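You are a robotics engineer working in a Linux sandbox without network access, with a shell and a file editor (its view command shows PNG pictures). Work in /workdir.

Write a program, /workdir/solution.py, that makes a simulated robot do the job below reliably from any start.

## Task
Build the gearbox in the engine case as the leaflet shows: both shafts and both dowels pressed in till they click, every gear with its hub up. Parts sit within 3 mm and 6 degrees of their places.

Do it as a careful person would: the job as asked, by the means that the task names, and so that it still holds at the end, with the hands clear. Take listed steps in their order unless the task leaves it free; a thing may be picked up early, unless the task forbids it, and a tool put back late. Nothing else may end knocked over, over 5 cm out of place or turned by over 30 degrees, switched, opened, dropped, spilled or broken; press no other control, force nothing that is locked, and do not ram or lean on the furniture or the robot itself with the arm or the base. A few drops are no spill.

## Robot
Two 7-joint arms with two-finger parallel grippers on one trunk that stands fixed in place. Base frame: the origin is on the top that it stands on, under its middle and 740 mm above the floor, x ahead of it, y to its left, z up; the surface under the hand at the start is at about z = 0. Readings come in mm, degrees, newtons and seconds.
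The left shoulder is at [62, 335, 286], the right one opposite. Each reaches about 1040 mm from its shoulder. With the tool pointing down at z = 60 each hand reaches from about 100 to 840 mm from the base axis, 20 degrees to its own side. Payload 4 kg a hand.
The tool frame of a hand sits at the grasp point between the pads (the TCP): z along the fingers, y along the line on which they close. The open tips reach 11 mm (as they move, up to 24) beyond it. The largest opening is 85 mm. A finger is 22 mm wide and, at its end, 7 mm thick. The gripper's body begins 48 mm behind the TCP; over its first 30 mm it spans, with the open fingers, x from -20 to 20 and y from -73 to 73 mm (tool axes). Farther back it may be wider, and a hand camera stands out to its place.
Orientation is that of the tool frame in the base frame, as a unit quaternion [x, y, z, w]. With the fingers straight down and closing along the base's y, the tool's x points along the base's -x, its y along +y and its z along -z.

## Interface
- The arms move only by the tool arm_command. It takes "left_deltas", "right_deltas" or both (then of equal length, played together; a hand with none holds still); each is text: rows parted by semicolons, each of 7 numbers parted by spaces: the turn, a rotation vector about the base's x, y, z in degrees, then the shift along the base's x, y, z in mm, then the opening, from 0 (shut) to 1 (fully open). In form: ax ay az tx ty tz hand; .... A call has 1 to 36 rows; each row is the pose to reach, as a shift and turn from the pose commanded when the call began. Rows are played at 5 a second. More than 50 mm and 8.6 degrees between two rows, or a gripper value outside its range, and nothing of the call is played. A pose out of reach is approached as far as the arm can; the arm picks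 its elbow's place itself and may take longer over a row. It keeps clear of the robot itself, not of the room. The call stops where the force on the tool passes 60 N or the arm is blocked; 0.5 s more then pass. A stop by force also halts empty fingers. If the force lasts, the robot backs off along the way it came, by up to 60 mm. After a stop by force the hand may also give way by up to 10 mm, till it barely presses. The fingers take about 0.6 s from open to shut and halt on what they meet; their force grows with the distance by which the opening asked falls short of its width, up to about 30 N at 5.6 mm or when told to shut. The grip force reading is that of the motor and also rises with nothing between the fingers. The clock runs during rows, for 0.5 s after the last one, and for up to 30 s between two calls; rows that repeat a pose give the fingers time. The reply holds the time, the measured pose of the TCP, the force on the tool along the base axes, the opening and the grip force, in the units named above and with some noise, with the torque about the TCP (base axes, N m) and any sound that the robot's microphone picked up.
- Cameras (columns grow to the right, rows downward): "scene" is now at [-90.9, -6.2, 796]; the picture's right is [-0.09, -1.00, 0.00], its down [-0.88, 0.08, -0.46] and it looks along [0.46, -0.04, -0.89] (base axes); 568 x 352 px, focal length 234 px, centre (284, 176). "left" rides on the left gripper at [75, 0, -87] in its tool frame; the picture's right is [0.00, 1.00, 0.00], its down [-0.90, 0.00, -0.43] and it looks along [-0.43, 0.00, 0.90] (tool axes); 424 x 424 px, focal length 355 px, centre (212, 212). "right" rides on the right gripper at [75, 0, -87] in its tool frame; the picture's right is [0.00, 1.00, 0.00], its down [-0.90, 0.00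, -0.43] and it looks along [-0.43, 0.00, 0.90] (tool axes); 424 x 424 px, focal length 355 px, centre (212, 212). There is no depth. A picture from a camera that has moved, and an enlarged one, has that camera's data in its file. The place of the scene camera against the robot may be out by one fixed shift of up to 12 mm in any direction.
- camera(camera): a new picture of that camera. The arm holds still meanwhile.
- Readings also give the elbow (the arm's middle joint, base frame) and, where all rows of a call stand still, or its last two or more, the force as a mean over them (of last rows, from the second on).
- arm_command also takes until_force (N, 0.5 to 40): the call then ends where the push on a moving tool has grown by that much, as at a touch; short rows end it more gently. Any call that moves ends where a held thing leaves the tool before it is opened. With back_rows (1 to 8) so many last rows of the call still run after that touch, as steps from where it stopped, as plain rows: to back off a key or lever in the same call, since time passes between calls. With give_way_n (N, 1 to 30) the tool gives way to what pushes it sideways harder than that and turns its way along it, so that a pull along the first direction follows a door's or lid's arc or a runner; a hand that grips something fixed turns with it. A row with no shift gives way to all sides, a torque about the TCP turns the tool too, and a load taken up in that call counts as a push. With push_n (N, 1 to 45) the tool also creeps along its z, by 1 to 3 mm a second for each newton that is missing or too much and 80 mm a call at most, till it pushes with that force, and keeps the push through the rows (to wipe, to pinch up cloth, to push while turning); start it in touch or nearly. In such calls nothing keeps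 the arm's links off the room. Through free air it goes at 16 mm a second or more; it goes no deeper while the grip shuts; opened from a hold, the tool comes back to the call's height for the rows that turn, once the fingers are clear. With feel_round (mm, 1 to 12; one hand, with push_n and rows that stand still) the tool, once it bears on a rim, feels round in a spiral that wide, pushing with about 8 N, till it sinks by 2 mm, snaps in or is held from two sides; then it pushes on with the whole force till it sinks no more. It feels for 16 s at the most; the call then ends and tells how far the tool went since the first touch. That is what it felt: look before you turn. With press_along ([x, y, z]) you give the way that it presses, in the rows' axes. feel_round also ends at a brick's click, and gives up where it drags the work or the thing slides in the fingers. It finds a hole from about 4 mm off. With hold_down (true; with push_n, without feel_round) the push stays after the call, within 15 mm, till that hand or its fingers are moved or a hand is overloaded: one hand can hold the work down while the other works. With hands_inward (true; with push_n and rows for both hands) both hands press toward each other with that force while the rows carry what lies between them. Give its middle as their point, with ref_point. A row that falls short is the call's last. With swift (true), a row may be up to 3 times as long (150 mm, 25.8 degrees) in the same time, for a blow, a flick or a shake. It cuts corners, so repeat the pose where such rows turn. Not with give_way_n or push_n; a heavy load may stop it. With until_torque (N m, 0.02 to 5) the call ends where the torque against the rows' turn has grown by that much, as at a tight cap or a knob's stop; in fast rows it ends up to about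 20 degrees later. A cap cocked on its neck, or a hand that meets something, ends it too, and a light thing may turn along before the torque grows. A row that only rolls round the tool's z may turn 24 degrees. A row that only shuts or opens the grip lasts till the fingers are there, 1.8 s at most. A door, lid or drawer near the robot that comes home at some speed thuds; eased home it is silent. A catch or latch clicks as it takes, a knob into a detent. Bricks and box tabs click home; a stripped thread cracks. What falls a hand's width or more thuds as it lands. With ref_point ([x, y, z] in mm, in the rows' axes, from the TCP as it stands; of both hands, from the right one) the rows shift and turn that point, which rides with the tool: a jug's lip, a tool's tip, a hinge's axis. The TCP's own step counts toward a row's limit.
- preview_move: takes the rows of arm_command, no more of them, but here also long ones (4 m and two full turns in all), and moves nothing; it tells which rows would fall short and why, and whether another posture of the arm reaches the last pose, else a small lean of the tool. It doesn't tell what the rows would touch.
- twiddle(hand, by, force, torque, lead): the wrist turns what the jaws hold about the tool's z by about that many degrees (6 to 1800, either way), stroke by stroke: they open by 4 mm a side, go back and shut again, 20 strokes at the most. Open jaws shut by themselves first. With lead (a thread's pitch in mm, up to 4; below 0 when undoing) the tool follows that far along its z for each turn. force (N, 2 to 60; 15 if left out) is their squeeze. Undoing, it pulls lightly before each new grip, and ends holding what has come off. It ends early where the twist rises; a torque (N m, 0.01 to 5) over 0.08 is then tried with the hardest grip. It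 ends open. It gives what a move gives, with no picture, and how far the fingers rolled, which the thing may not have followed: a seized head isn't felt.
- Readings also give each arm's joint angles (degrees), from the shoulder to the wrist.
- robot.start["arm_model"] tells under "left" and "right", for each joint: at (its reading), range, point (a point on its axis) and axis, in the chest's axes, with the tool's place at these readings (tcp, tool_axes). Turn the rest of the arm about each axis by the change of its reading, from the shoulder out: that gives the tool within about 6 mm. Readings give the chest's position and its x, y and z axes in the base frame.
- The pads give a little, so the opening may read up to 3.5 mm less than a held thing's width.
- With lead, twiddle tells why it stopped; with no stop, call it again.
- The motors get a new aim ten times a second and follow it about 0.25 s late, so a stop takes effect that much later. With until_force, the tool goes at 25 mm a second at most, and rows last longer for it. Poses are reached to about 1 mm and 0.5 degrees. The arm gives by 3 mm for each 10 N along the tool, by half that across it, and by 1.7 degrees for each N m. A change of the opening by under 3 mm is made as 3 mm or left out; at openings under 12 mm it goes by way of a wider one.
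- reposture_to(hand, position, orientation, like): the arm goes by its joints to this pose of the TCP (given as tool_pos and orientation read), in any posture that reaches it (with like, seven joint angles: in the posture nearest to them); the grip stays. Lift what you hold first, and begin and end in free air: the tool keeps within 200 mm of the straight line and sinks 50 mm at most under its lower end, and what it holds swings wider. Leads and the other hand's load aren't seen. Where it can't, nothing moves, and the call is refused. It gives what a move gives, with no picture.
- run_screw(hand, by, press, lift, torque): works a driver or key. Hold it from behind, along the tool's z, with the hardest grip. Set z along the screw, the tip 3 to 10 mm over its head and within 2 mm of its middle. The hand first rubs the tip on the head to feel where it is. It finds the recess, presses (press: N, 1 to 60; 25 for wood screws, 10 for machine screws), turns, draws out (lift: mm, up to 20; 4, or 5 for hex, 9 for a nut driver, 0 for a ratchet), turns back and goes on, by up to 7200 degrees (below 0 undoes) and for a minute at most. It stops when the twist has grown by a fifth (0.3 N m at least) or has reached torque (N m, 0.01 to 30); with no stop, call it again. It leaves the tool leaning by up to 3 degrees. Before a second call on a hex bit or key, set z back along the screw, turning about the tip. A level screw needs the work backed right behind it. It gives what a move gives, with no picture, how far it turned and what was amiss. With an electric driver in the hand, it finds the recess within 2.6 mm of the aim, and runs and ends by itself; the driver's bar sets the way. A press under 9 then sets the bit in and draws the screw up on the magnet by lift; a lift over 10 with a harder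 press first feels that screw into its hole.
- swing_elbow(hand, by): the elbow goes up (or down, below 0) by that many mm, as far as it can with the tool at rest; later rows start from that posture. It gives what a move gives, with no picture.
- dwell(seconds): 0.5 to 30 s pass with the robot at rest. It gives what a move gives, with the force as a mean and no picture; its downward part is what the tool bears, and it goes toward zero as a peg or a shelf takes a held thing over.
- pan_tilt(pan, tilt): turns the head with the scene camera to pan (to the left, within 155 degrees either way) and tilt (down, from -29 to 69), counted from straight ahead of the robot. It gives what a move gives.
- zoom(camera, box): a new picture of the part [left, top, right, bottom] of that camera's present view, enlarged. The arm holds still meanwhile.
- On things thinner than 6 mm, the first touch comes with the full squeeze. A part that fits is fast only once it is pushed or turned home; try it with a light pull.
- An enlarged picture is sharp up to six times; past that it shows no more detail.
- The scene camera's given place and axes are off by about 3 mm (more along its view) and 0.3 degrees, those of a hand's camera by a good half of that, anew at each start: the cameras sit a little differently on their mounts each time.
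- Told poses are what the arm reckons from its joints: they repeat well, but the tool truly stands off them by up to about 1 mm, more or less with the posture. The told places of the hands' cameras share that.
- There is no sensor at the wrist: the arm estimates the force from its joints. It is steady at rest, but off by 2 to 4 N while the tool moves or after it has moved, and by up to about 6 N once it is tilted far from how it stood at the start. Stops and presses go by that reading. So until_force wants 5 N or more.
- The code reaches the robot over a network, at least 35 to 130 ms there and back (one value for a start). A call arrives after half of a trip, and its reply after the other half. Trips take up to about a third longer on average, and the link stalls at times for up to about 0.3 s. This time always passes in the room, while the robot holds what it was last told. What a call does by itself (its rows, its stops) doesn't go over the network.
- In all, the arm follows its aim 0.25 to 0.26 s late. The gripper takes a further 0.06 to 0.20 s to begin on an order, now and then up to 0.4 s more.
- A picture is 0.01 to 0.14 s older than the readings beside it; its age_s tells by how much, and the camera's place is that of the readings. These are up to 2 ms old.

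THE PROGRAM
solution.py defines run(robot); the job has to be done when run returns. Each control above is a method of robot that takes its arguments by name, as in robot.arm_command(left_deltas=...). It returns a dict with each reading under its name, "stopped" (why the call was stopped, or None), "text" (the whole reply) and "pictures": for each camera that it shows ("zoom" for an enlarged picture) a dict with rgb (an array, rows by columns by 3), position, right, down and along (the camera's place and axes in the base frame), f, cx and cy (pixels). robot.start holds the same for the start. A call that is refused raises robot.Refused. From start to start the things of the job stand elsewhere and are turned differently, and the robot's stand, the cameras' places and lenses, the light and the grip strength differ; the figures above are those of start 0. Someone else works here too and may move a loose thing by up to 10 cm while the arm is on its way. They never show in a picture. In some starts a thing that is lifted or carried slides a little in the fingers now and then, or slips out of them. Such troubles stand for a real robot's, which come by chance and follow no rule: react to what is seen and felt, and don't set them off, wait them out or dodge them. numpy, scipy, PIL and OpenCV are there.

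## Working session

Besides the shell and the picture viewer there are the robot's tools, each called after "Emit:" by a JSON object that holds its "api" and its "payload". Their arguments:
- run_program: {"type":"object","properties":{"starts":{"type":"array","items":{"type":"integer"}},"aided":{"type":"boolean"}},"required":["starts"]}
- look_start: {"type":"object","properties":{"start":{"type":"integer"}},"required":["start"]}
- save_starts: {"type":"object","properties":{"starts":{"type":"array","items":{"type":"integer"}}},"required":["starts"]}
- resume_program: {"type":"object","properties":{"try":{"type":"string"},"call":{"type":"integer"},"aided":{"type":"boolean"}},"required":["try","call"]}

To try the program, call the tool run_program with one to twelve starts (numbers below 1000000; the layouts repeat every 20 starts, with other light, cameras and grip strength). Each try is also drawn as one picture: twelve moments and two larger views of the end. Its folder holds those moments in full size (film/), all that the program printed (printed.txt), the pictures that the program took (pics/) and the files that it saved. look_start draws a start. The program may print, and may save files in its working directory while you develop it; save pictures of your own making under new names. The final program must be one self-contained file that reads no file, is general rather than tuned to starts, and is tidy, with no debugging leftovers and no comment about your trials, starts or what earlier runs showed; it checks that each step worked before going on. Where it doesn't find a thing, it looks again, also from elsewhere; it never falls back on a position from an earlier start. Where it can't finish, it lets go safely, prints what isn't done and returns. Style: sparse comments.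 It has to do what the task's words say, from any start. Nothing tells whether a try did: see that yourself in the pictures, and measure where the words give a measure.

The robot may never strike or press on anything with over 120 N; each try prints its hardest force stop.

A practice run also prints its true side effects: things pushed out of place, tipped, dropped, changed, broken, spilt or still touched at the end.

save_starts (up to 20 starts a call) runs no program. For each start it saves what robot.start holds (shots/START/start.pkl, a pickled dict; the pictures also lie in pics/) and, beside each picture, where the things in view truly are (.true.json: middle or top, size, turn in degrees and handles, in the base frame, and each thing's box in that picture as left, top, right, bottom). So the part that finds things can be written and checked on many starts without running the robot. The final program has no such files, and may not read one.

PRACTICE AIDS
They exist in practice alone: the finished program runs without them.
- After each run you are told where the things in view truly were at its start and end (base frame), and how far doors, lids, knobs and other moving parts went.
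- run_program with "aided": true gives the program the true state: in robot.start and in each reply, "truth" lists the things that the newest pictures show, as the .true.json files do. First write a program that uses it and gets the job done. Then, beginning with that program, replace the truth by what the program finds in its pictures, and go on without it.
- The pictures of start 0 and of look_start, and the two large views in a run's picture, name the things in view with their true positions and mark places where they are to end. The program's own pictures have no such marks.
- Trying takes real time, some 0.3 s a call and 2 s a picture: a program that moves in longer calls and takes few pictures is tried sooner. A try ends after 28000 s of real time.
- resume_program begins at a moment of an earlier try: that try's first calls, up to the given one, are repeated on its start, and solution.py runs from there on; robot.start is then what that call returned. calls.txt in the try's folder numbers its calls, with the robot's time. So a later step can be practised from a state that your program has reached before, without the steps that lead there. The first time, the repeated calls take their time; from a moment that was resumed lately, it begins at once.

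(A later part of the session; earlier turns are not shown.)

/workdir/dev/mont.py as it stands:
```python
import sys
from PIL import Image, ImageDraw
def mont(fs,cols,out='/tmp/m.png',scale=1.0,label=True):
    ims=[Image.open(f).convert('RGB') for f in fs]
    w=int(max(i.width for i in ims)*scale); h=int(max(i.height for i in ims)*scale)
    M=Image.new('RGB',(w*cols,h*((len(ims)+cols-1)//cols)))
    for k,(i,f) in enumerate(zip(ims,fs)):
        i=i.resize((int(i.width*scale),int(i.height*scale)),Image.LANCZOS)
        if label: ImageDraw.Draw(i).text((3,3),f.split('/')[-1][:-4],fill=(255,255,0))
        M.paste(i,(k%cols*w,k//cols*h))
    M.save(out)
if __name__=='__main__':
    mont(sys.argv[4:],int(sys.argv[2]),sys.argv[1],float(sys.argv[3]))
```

```bash
cd /workdir; sed -n '/^def run/,$p' runs/008_start0/solution.py | head -80; tail -30 runs/008_start0/printed.txt | cut -c1-250; cat /tmp/a.py
```

```text
def run(robot):
    np.set_printoptions(suppress=True,precision=2)
    L,R=Arm(robot,'left'),Arm(robot,'right')
    L.jump([300,480,300],tool(45))
    robot.pan_tilt(pan=0,tilt=45)
    def sc(name,X,size):
        c=robot.camera(camera='scene')['pictures']['scene']; u=proj(c,X); h=c['f']*size/2/((X-c['position'])@c['along'])
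        p=robot.zoom(camera='scene',box=[float(v) for v in(*(u-h),*(u+h))])['pictures']['zoom']; p=dict(p,tp=R.p,tR=R.R,w=R.w); pickle.dump(p,open(name+'.pkl','wb'))
    R.jump([330,0,330],tool(180,45))
    for g in (1,.45,.12):
        R.go(g=g,hold=3); sc(f'front{int(g*100):03d}',R.p-50*R.R[:,2],200)
    R.go(R=R.R@rot([0,0,1],90)); sc('side',R.p-80*R.R[:,2],260)
    R.jump([350,-260,250],tool(0)); R.go([350,-260,60])
    for g in (1,.72,.6,.45,.28,.12,0):
        R.go([350,-260,45],g=g,hold=3); R.go([350,-260,15],step=2,until_force=6); R.take(robot.dwell(seconds=.5)); R.log('D')
ik [ 31.  42.  -5.  58. -24. 117. 139.]
jump r t8.5 [298.1 -45.1 377.9] z [-0.28 -0.18 -0.94] F [1.4 1.1 0.9] w 85.3 0.0 [ 56  22  15  70  -9 108 136] stopped (right hand): the arm was blocked (forearm on something outside); the commanded pose is now the measured one ['the right forearm le
go r t9.9 [298.  -45.2 377.5] z [-0.28 -0.18 -0.94] F [1.4 1.1 1.1] w 85.3 0.1 [ 56  22  15  70  -9 108 136]  ['the right forearm leant on something, up to 9 N', 'stops so far: 2']
go r t11.8 [299.  -46.4 377.1] z [-0.27 -0.18 -0.94] F [0.  2.  1.4] w 38.3 0.1 [ 56  22  16  70  -8 108 136]  ['the right forearm leant on something, up to 19 N', 'stops so far: 2']
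go r t13.8 [297.3 -46.  378.1] z [-0.28 -0.18 -0.94] F [1.5 1.2 1.1] w 10.5 0.1 [ 56  22  15  70  -9 108 136]  ['the right forearm leant on something, up to 14 N', 'stops so far: 2']
go r t17.0 [298.4 -45.6 376.6] z [-0.28 -0.18 -0.94] F [1.9 1.6 0.8] w 10.5 0.0 [ 67  23  34  70 -14 110  52]  ['the right forearm leant on something, up to 17 N', 'stops so far: 2']
ik [ 14.   3.   0. 115.  -0.  62. -13.]
jump r t18.6 [300.1 -49.2 371.6] z [-0.28 -0.16 -0.95] F [1.6 2.  1.1] w 10.5 0.0 [ 66  22  33  73 -14 107  49] stopped (right hand): the arm was blocked (forearm on something outside); the commanded pose is now the measured one ['the right forearm l
go r t19.6 [305.2 -64.7 348.2] z [-0.28 -0.16 -0.95] F [1.6 2.7 0.6] w 10.5 0.0 [ 65  21  33  78 -12 102  51] stopped in row 3 (right hand): the arm was blocked; the commanded pose is now the measured one ['the right forearm leant on something, up to
go r t22.8 [ 349.5 -260.    45. ] z [-0.28 -0.17 -0.95] F [2.9 2.1 0.5] w 85.3 0.0 [ 39  40  30 117 -18  47  87]  ['hardest press of base, trunk or arm so far: 40 N', 'stops so far: 4']
go r t25.0 [ 350.2 -260.5   35.4] z [-0.27 -0.16 -0.95] F [1.6 2.3 3.2] w 85.6 0.5 [ 38  41  29 118 -18  45  87] stopped in row 8 (right hand): the force on the tool changed by as much as was asked; the commanded pose now lies on the row's line, as f
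D r t26.1 [ 350.4 -260.4   35.6] z [-0.28 -0.17 -0.95] F [1.9 1.3 3.6] w 85.6 0.8 [ 38  41  29 117 -18  45  87]  ['hardest press of base, trunk or arm so far: 40 N', 'stops so far: 4']
go r t27.4 [ 349.4 -259.3   44.5] z [-0.28 -0.17 -0.95] F [ 0.5  1.5 -1.4] w 61.3 0.0 [ 39  40  30 117 -18  47  86]  ['hardest press of base, trunk or arm so far: 40 N', 'stops so far: 4']
go r t28.8 [ 349.6 -259.7   40.8] z [-0.28 -0.17 -0.95] F [1.  2.2 1.4] w 61.3 0.0 [ 38  40  29 117 -18  46  86] stopped in row 4 (right hand): the force on the tool changed by as much as was asked; the commanded pose now lies on the row's line, as f
D r t29.9 [ 349.7 -259.7   40.8] z [-0.28 -0.17 -0.95] F [1.  2.2 1.3] w 61.3 0.0 [ 38  41  29 117 -18  46  86]  ['hardest press of base, trunk or arm so far: 40 N', 'stops so far: 4']
go r t31.3 [ 349.6 -259.8   45.1] z [-0.28 -0.17 -0.95] F [1.  2.3 0. ] w 51.3 0.0 [ 38  40  30 117 -17  47  86]  ['hardest press of base, trunk or arm so far: 40 N', 'stops so far: 4']
go r t32.8 [ 349.8 -259.5   41.4] z [-0.28 -0.17 -0.95] F [1.  1.4 1.9] w 51.3 0.1 [ 38  40  29 117 -18  46  86] stopped in row 4 (right hand): the force on the tool changed by as much as was asked; the commanded pose now lies on the row's line, as f
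D r t33.9 [ 349.8 -259.5   41.4] z [-0.28 -0.17 -0.95] F [1.  1.5 2. ] w 51.3 0.2 [ 38  40  29 117 -18  46  86]  ['hardest press of base, trunk or arm so far: 40 N', 'stops so far: 4']
go r t35.2 [ 349.9 -260.5   45. ] z [-0.28 -0.16 -0.95] F [1.9 3.  0.7] w 38.3 0.1 [ 38  40  29 117 -17  46  86]  ['hardest press of base, trunk or arm so far: 40 N', 'stops so far: 4']
go r t36.8 [ 349.7 -260.6   41.4] z [-0.28 -0.16 -0.95] F [1.7 0.5 2.6] w 38.3 0.1 [ 38  40  29 117 -17  46  86] stopped in row 5 (right hand): the force on the tool changed by as much as was asked; the commanded pose now lies on the row's line, as f
D r t37.9 [ 349.8 -260.6   41.4] z [-0.28 -0.17 -0.95] F [1.2 0.3 2.9] w 38.1 0.0 [ 38  40  29 117 -17  46  86]  ['hardest press of base, trunk or arm so far: 40 N', 'stops so far: 4']
go r t39.3 [ 349.9 -259.5   44.8] z [-0.28 -0.17 -0.95] F [ 2.6  2.2 -0.4] w 24.0 0.0 [ 38  40  29 117 -17  46  86]  ['hardest press of base, trunk or arm so far: 40 N', 'stops so far: 4']
go r t40.7 [ 350.1 -260.4   40.8] z [-0.28 -0.17 -0.95] F [2.2 2.5 3. ] w 24.0 0.1 [ 38  40  29 117 -17  46  86] stopped in row 4 (right hand): the force on the tool changed by as much as was asked; the commanded pose now lies on the row's line, as f
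D r t41.8 [ 350.1 -260.4   40.8] z [-0.28 -0.17 -0.95] F [2.  2.3 2.8] w 24.0 0.1 [ 38  40  29 117 -17  46  86]  ['hardest press of base, trunk or arm so far: 40 N', 'stops so far: 4']
go r t43.1 [ 350.  -259.2   44.9] z [-0.28 -0.17 -0.95] F [1.4 1.3 0.7] w 10.0 0.1 [ 38  40  29 117 -17  46  86]  ['hardest press of base, trunk or arm so far: 40 N', 'stops so far: 4']
go r t44.7 [ 350.5 -259.4   39.2] z [-0.28 -0.17 -0.95] F [1.4 1.8 3.3] w 10.0 0.0 [ 38  41  28 117 -17  46  86] stopped in row 5 (right hand): the force on the tool changed by as much as was asked; the commanded pose now lies on the row's line, as f
D r t45.8 [ 350.5 -259.3   39.2] z [-0.28 -0.17 -0.95] F [1.3 1.5 3.3] w 10.0 0.0 [ 38  41  28 117 -17  46  86]  ['hardest press of base, trunk or arm so far: 40 N', 'stops so far: 4']
go r t47.2 [ 349.8 -260.3   44.9] z [-0.28 -0.17 -0.95] F [1.  2.9 0. ] w 0.0 23.5 [ 38  40  29 117 -17  46  85]  ['hardest press of base, trunk or arm so far: 40 N', 'stops so far: 4']
go r t49.0 [ 350.  -260.3   37.5] z [-0.28 -0.17 -0.95] F [1.9 1.7 2.5] w 0.0 23.0 [ 37  41  28 117 -17  45  86] stopped in row 6 (right hand): the force on the tool changed by as much as was asked; the commanded pose now lies on the row's line, as f
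D r t50.1 [ 350.  -260.3   37.5] z [-0.28 -0.17 -0.95] F [1.8 1.6 2.3] w 0.0 23.3 [ 37  41  28 117 -17  45  86]  ['hardest press of base, trunk or arm so far: 40 N', 'stops so far: 4']
exec(open('/workdir/dev/vt.py').read())
D='/workdir/runs/005_start0/'; ims=[]
for nm,sh,c in(('g52',SILVER[1],[341,234,20]),('g38',SILVER[3],[233,156,20]),('g45',SILVER[2],[441,57,20]),('g61',SILVER[0],[201,300,15]),('g36',BLACK[1],[275,-330,20]),('g29',BLACK[0],[457,-138,20]),('g43',BLACK[2],[200,-289,14]),('bush',BUSH,[297,-425,5.5]),('dw',DOWEL,[500,59,5])):
    for k,f in enumerate(sorted(glob.glob(D+nm+'_*.pkl'))):
        pic=Picture.of(pickle.load(open(f,'rb'))); t=time.time()
        fit=find(pic,sh,np.array(c,float),lying(8,180) if sh is DOWEL else tilts(9,40),8,[10,10,10,15,15,15])
        print(nm,'%.2f'%fit.score,middle_of(sh,fit.pose)-c,'tilt %.1f'%angle(fit.pose.axis,Z),'%.1fs'%(time.time()-t))
        if k==0 or (sh is DOWEL): ims.append(overlay(pic,[(sh,fit.pose)]))
grid([cv2.resize(i,None,fx=.8,fy=.8,interpolation=cv2.INTER_AREA) for i in ims],4)
```

```bash
cd /workdir; sed -n '/^def run/,$p' runs/006_start0/solution.py | head -90; grep -v "^$" runs/006_start0/printed.txt | cut -c1-260 | grep -n -i -E "snap|stopped|felt|sank" | head -20; python3 dev/mont.py /tmp/m.png 4 0.8 runs/006_start0/{counter_pre,counter_held,counter_over,counter_in,g52_over,g52_on,g52_done,g36_over}.png
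```

```text
def run(robot):
    np.set_printoptions(suppress=True,precision=2)
    L,R=Arm(robot,'left'),Arm(robot,'right')
    L.jump([330,330,260],tool(-90)); R.jump([420,-260,260],tool(-90)); 
    for nm,src,dst in(('main',[440,-230],[326,-63]),('counter',[440,-290],[326,-105])):
        A=tool(-90)
        R.go([*src,200],A,g=.5); R.fine([*src,160]); R.look(nm+'_pre')
        R.fine([*src,84]); R.go(g=0,hold=2); R.look(nm+'_grip')
        R.go([*src,130],step=15); R.look(nm+'_held'); T(R,nm)
        R.go([*src,215]); R.go([*dst,215]); R.fine([*dst,112]); R.look(nm+'_over'); T(R,nm)
        R.go([*dst,80],until_force=8,step=3); T(R,nm)
        R.go(hold=10,push_n=30,feel_round=3); T(R,nm)
        R.go(g=.5,hold=2); R.go(R.p+[0,0,130]); T(R,nm); R.look(nm+'_in')
    A=tool(-90)
    L.go([341,234,150],A,g=1); L.fine([341,234,60]); L.fine([341,234,34]); L.go(g=0,hold=3); L.look('g52_grip'); T(L,'large silver')
    R.go([330,-330,260])
    L.go([341,234,180]); L.look('g52_held'); T(L,'large silver'); L.go([326,-105,220]); L.look('g52_over0'); L.fine([326,-105,165]); L.look('g52_over');T(L,'large silver')
    L.go([326,-105,86],until_force=8,step=5); T(L,'large silver'); L.look('g52_on')
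    L.go(g=.75,hold=3); T(L,'large silver'); L.go(L.p+[0,0,100]); L.look('g52_done')
    L.go([330,250,260])
    R.go([275,-330,200],g=.7); R.fine([275,-330,60]); R.fine([275,-330,34]); R.go(g=0,hold=3); R.look('g36_grip')
    R.go([275,-330,200]); R.go([326,-63,200]); R.fine([326,-63,165]); R.look('g36_over')
    R.go([326,-63,86],until_force=8,step=5); T(R,'middle'); R.go(g=.6,hold=3); T(R,'middle'); R.go(R.p+[0,0,100]); R.look('g36_done')
18:go r t32.8 [325.  -62.6  90.4] z [-0.  0. -1.] F [-2.3  2.8  1.4] w 16.7 29.8 [  42   28   -4  117    3   35 -138] stopped in row 10 (right hand): the force on the tool changed by as much as was asked; the commanded pose now lies on the row's line, as far alon
20:go r t43.0 [324.4 -61.9  81.6] z [ 0.   -0.02 -1.  ] F [0.5 1.6 1.2] w 16.7 29.6 [  44   29   -2  117    3   34 -140] stopped in row 11 (right hand): it sank and bears again, or is held from two sides; the commanded pose is now the measured one ['the right too
38:go r t66.0 [ 325.2 -104.4   89.6] z [-0. -0. -1.] F [-0.5  2.3  0.9] w 16.7 29.7 [  39   26   -2  122    1   32 -131] stopped in row 10 (right hand): the force on the tool changed by as much as was asked; the commanded pose now lies on the row's line, as far a
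40:go r t74.6 [ 322.1 -103.4   86.9] z [ 0.01 -0.01 -1.  ] F [0.6 1.1 1.6] w 16.7 29.4 [  42   26    0  123    2   31 -133] stopped in row 11 (right hand): it sank and bears again, or is held from two sides; the commanded pose is now the measured one ['the right 
59:go l t96.5 [ 325.6 -104.9  135. ] z [-0.    0.01 -1.  ] F [-0.6 -0.5  1.9] w 51.3 29.3 [ 48  38 -17  87  12  57  22] stopped in row 8 (left hand): the force on the tool changed by as much as was asked; the commanded pose now lies on the row's line, as far alon
75:go r t121.5 [325.6 -63.1 154.2] z [ 0.   -0.02 -1.  ] F [0.6 0.5 1.5] w 0.0 24.2 [-88 -69 -74 111 -63  96 -67] stopped in row 4 (right hand): the force on the tool changed by as much as was asked; the commanded pose now lies on the row's line, as far along as 
```

View /tmp/m.png

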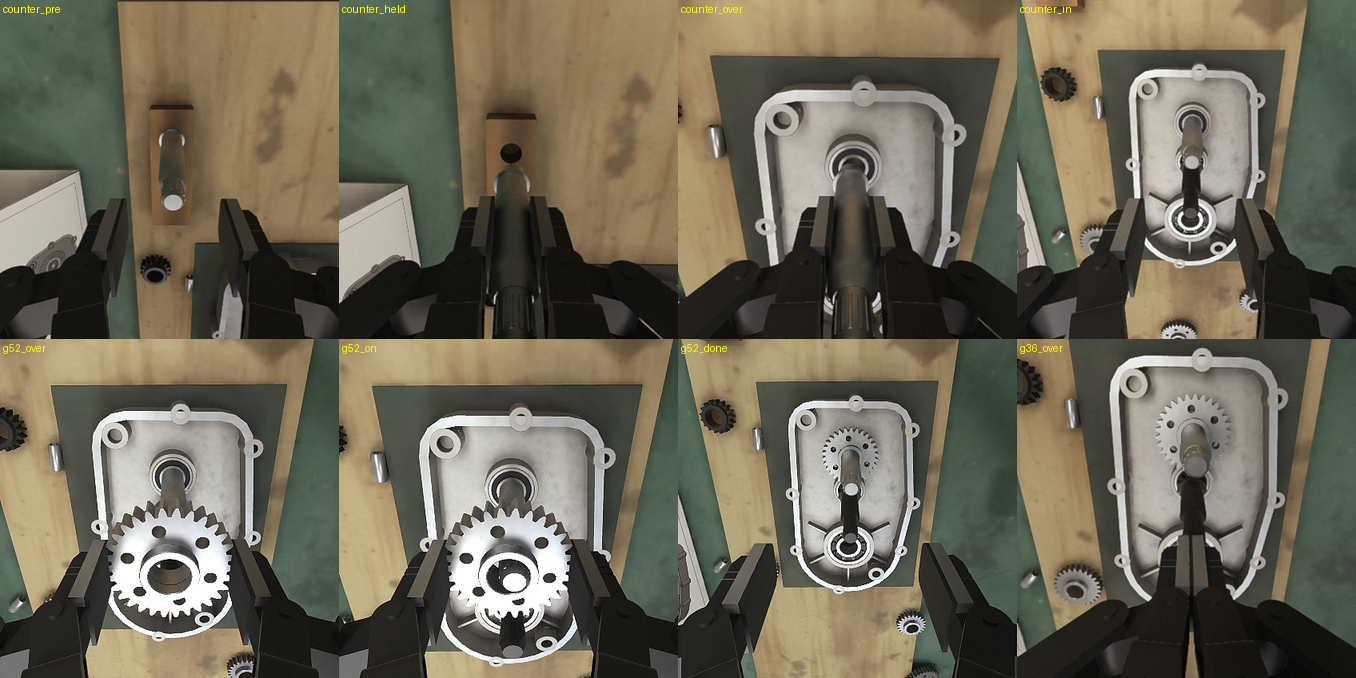

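```bash
cd /workdir; grep -v "^$" runs/006_start0/printed.txt | cut -c1-420 | sed -n 12,48p
```

```text
   TRUE black main shaft [440.0, -230.0, 115.0] 0 [60.0, 170.0]
go r t25.8 [ 440.  -230.5  214.8] z [ 0.   -0.01 -1.  ] F [ 1.3  2.2 -2.2] w 16.7 29.4 [  18   17    4  104   -1   58 -104]  
go r t27.6 [325.8 -61.9 214.5] z [ 0.01 -0.   -1.  ] F [ 0.7  0.9 -1.2] w 16.7 29.4 [  42   15   -4  107    1   58 -137]  
go r t28.9 [326.2 -63.5 112.3] z [ 0.01 -0.   -1.  ] F [-0.4  2.3 -0.1] w 16.7 30.2 [  42   25   -5  116    4   39 -138]  
go r t29.9 [326.3 -63.5 111.9] z [ 0.01 -0.   -1.  ] F [-0.7  2.1  0.6] w 16.7 29.4 [  42   25   -5  116    4   39 -138]  
   TRUE black main shaft [327.0, -63.0, 98.0] 0 [43.0, 153.0]
go r t32.8 [325.  -62.6  90.4] z [-0.  0. -1.] F [-2.3  2.8  1.4] w 16.7 29.8 [  42   28   -4  117    3   35 -138] stopped in row 10 (right hand): the force on the tool changed by as much as was asked; the commanded pose now lies on the row's line, as far along as the tool got ["stopped in row 10 (right hand): the force on the tool changed by as much as was asked; the commanded pose now lies on the row's line, as far
   TRUE black main shaft [325.0, -62.0, 76.0] 0 [21.0, 132.0]
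go r t43.0 [324.4 -61.9  81.6] z [ 0.   -0.02 -1.  ] F [0.5 1.6 1.2] w 16.7 29.6 [  44   29   -2  117    3   34 -140] stopped in row 11 (right hand): it sank and bears again, or is held from two sides; the commanded pose is now the measured one ['the right tool went since the first touch: [-0.4, 0.8, -8.3]', 'heard: snap', 'stopped in row 11 (right hand): it sank and bears again, or is held from two sides; the comman
   TRUE black main shaft [325.0, -62.0, 75.0] 0 [20.0, 130.0]
go r t44.6 [324.5 -61.8  81.6] z [ 0.   -0.02 -1.  ] F [1.6 2.  1.5] w 43.2 0.1 [  44   29   -2  117    3   34 -140]  
go r t46.0 [324.  -62.  212.5] z [ 0.01 -0.01 -1.  ] F [2.  1.2 0.7] w 43.2 0.1 [  44   16   -2  107    2   58 -138]  
   TRUE black main shaft [325.0, -62.0, 75.0] 0 [20.0, 130.0]
go r t49.0 [ 440.5 -288.9  199.1] z [ 0. -0. -1.] F [0.6 2.3 1.3] w 43.2 0.0 [ 12  17   8 108  -3  55 -93]  
go r t50.8 [ 440.  -290.3  160. ] z [-0. -0. -1.] F [1.1 2.6 1. ] w 43.2 0.0 [ 12  20   8 112  -4  48 -92]  
go r t51.7 [ 440.  -290.3  159.9] z [ 0. -0. -1.] F [1.1 2.5 0.9] w 43.2 0.0 [ 12  21   8 112  -4  48 -92]  
go r t53.1 [ 440.4 -290.3   84.3] z [-0. -0. -1.] F [0.6 3.3 2.6] w 43.2 0.0 [ 10  29   5 116  -4  35 -92]  
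go r t54.1 [ 439.4 -289.9   83.9] z [-0. -0. -1.] F [0.5 1.6 1.4] w 43.2 0.0 [ 10  29   5 117  -4  34 -91]  
go r t55.7 [ 439.6 -289.9   84.2] z [-0. -0. -1.] F [0.5 1.5 1.7] w 16.7 29.6 [ 10  29   5 117  -4  34 -91]  
go r t57.2 [ 440.  -289.9  130.2] z [-0. -0. -1.] F [ 0.7  0.9 -2.8] w 16.7 29.2 [ 11  24   6 114  -4  43 -92]  
   TRUE silver countershaft [440.0, -290.0, 117.0] 0 [62.0, 172.0]
go r t58.7 [ 440.  -289.9  214.7] z [-0. -0. -1.] F [ 1.1  1.3 -2. ] w 16.7 29.8 [ 12  16   7 106  -2  58 -93]  
go r t60.7 [ 325.8 -105.3  214.6] z [-0. -0. -1.] F [ 1.   1.3 -1.1] w 16.7 29.5 [  38   12   -3  112    1   57 -130]  
go r t62.0 [ 325.8 -105.   111.9] z [-0. -0. -1.] F [ 0.2  1.6 -0.5] w 16.7 29.4 [  39   23   -2  121    1   37 -131]  
go r t63.0 [ 327.1 -105.2  112.4] z [-0. -0. -1.] F [0.3 1.8 0.3] w 16.7 29.7 [  38   23   -2  121    1   37 -131]  
   TRUE silver countershaft [327.0, -105.0, 100.0] 0 [45.0, 155.0]
go r t66.0 [ 325.2 -104.4   89.6] z [-0. -0. -1.] F [-0.5  2.3  0.9] w 16.7 29.7 [  39   26   -2  122    1   32 -131] stopped in row 10 (right hand): the force on the tool changed by as much as was asked; the commanded pose now lies on the row's line, as far along as the tool got ["stopped in row 10 (right hand): the force on the tool changed by as much as was asked; the commanded pose now lies on the row's line, as 
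   TRUE silver countershaft [326.0, -104.0, 76.0] 2 [21.0, 132.0]
go r t74.6 [ 322.1 -103.4   86.9] z [ 0.01 -0.01 -1.  ] F [0.6 1.1 1.6] w 16.7 29.4 [  42   26    0  123    2   31 -133] stopped in row 11 (right hand): it sank and bears again, or is held from two sides; the commanded pose is now the measured one ['the right tool went since the first touch: [-3.5, 1.0, -2.4]', 'heard: snap', 'stopped in row 11 (right hand): it sank and bears again, or is held from two sides; the com
   TRUE silver countershaft [323.0, -103.0, 75.0] 0 [20.0, 130.0]
go r t76.2 [ 322.  -103.4   86.9] z [ 0.02 -0.01 -1.  ] F [0.2 2.8 1.3] w 42.1 0.1 [  42   26    1  123    2   31 -134]  
go r t77.6 [ 322.2 -103.4  217.5] z [ 0.02 -0.01 -1.  ] F [ 1.4  1.6 -0.3] w 42.1 0.0 [  43   11    1  112    1   56 -133]  
   TRUE silver countershaft [323.0, -103.0, 75.0] 0 [20.0, 130.0]
go l t79.4 [340.5 233.7 149.7] z [-0.  0. -1.] F [-1.2 -0.4  0.5] w 85.3 0.0 [ 10  13 -10 126   4  41  67]  
go l t80.8 [341.3 234.1  59.7] z [ 0.  0. -1.] F [ 0.1 -1.1 -0.1] w 85.3 0.1 [ 13  27  -7 133   9  21  62]  
go l t81.8 [341.4 234.   60.9] z [ 0.  0. -1.] F [ 0.2 -1.3  0.8] w 85.3 0.0 [ 13  26  -7 133   9  21  62]  
go l t82.8 [340.3 234.1  33.5] z [ 0.  0. -1.] F [-0.7 -1.3  0.4] w 85.3 0.0 [ 15  31  -5 134  10  15  61]  
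```

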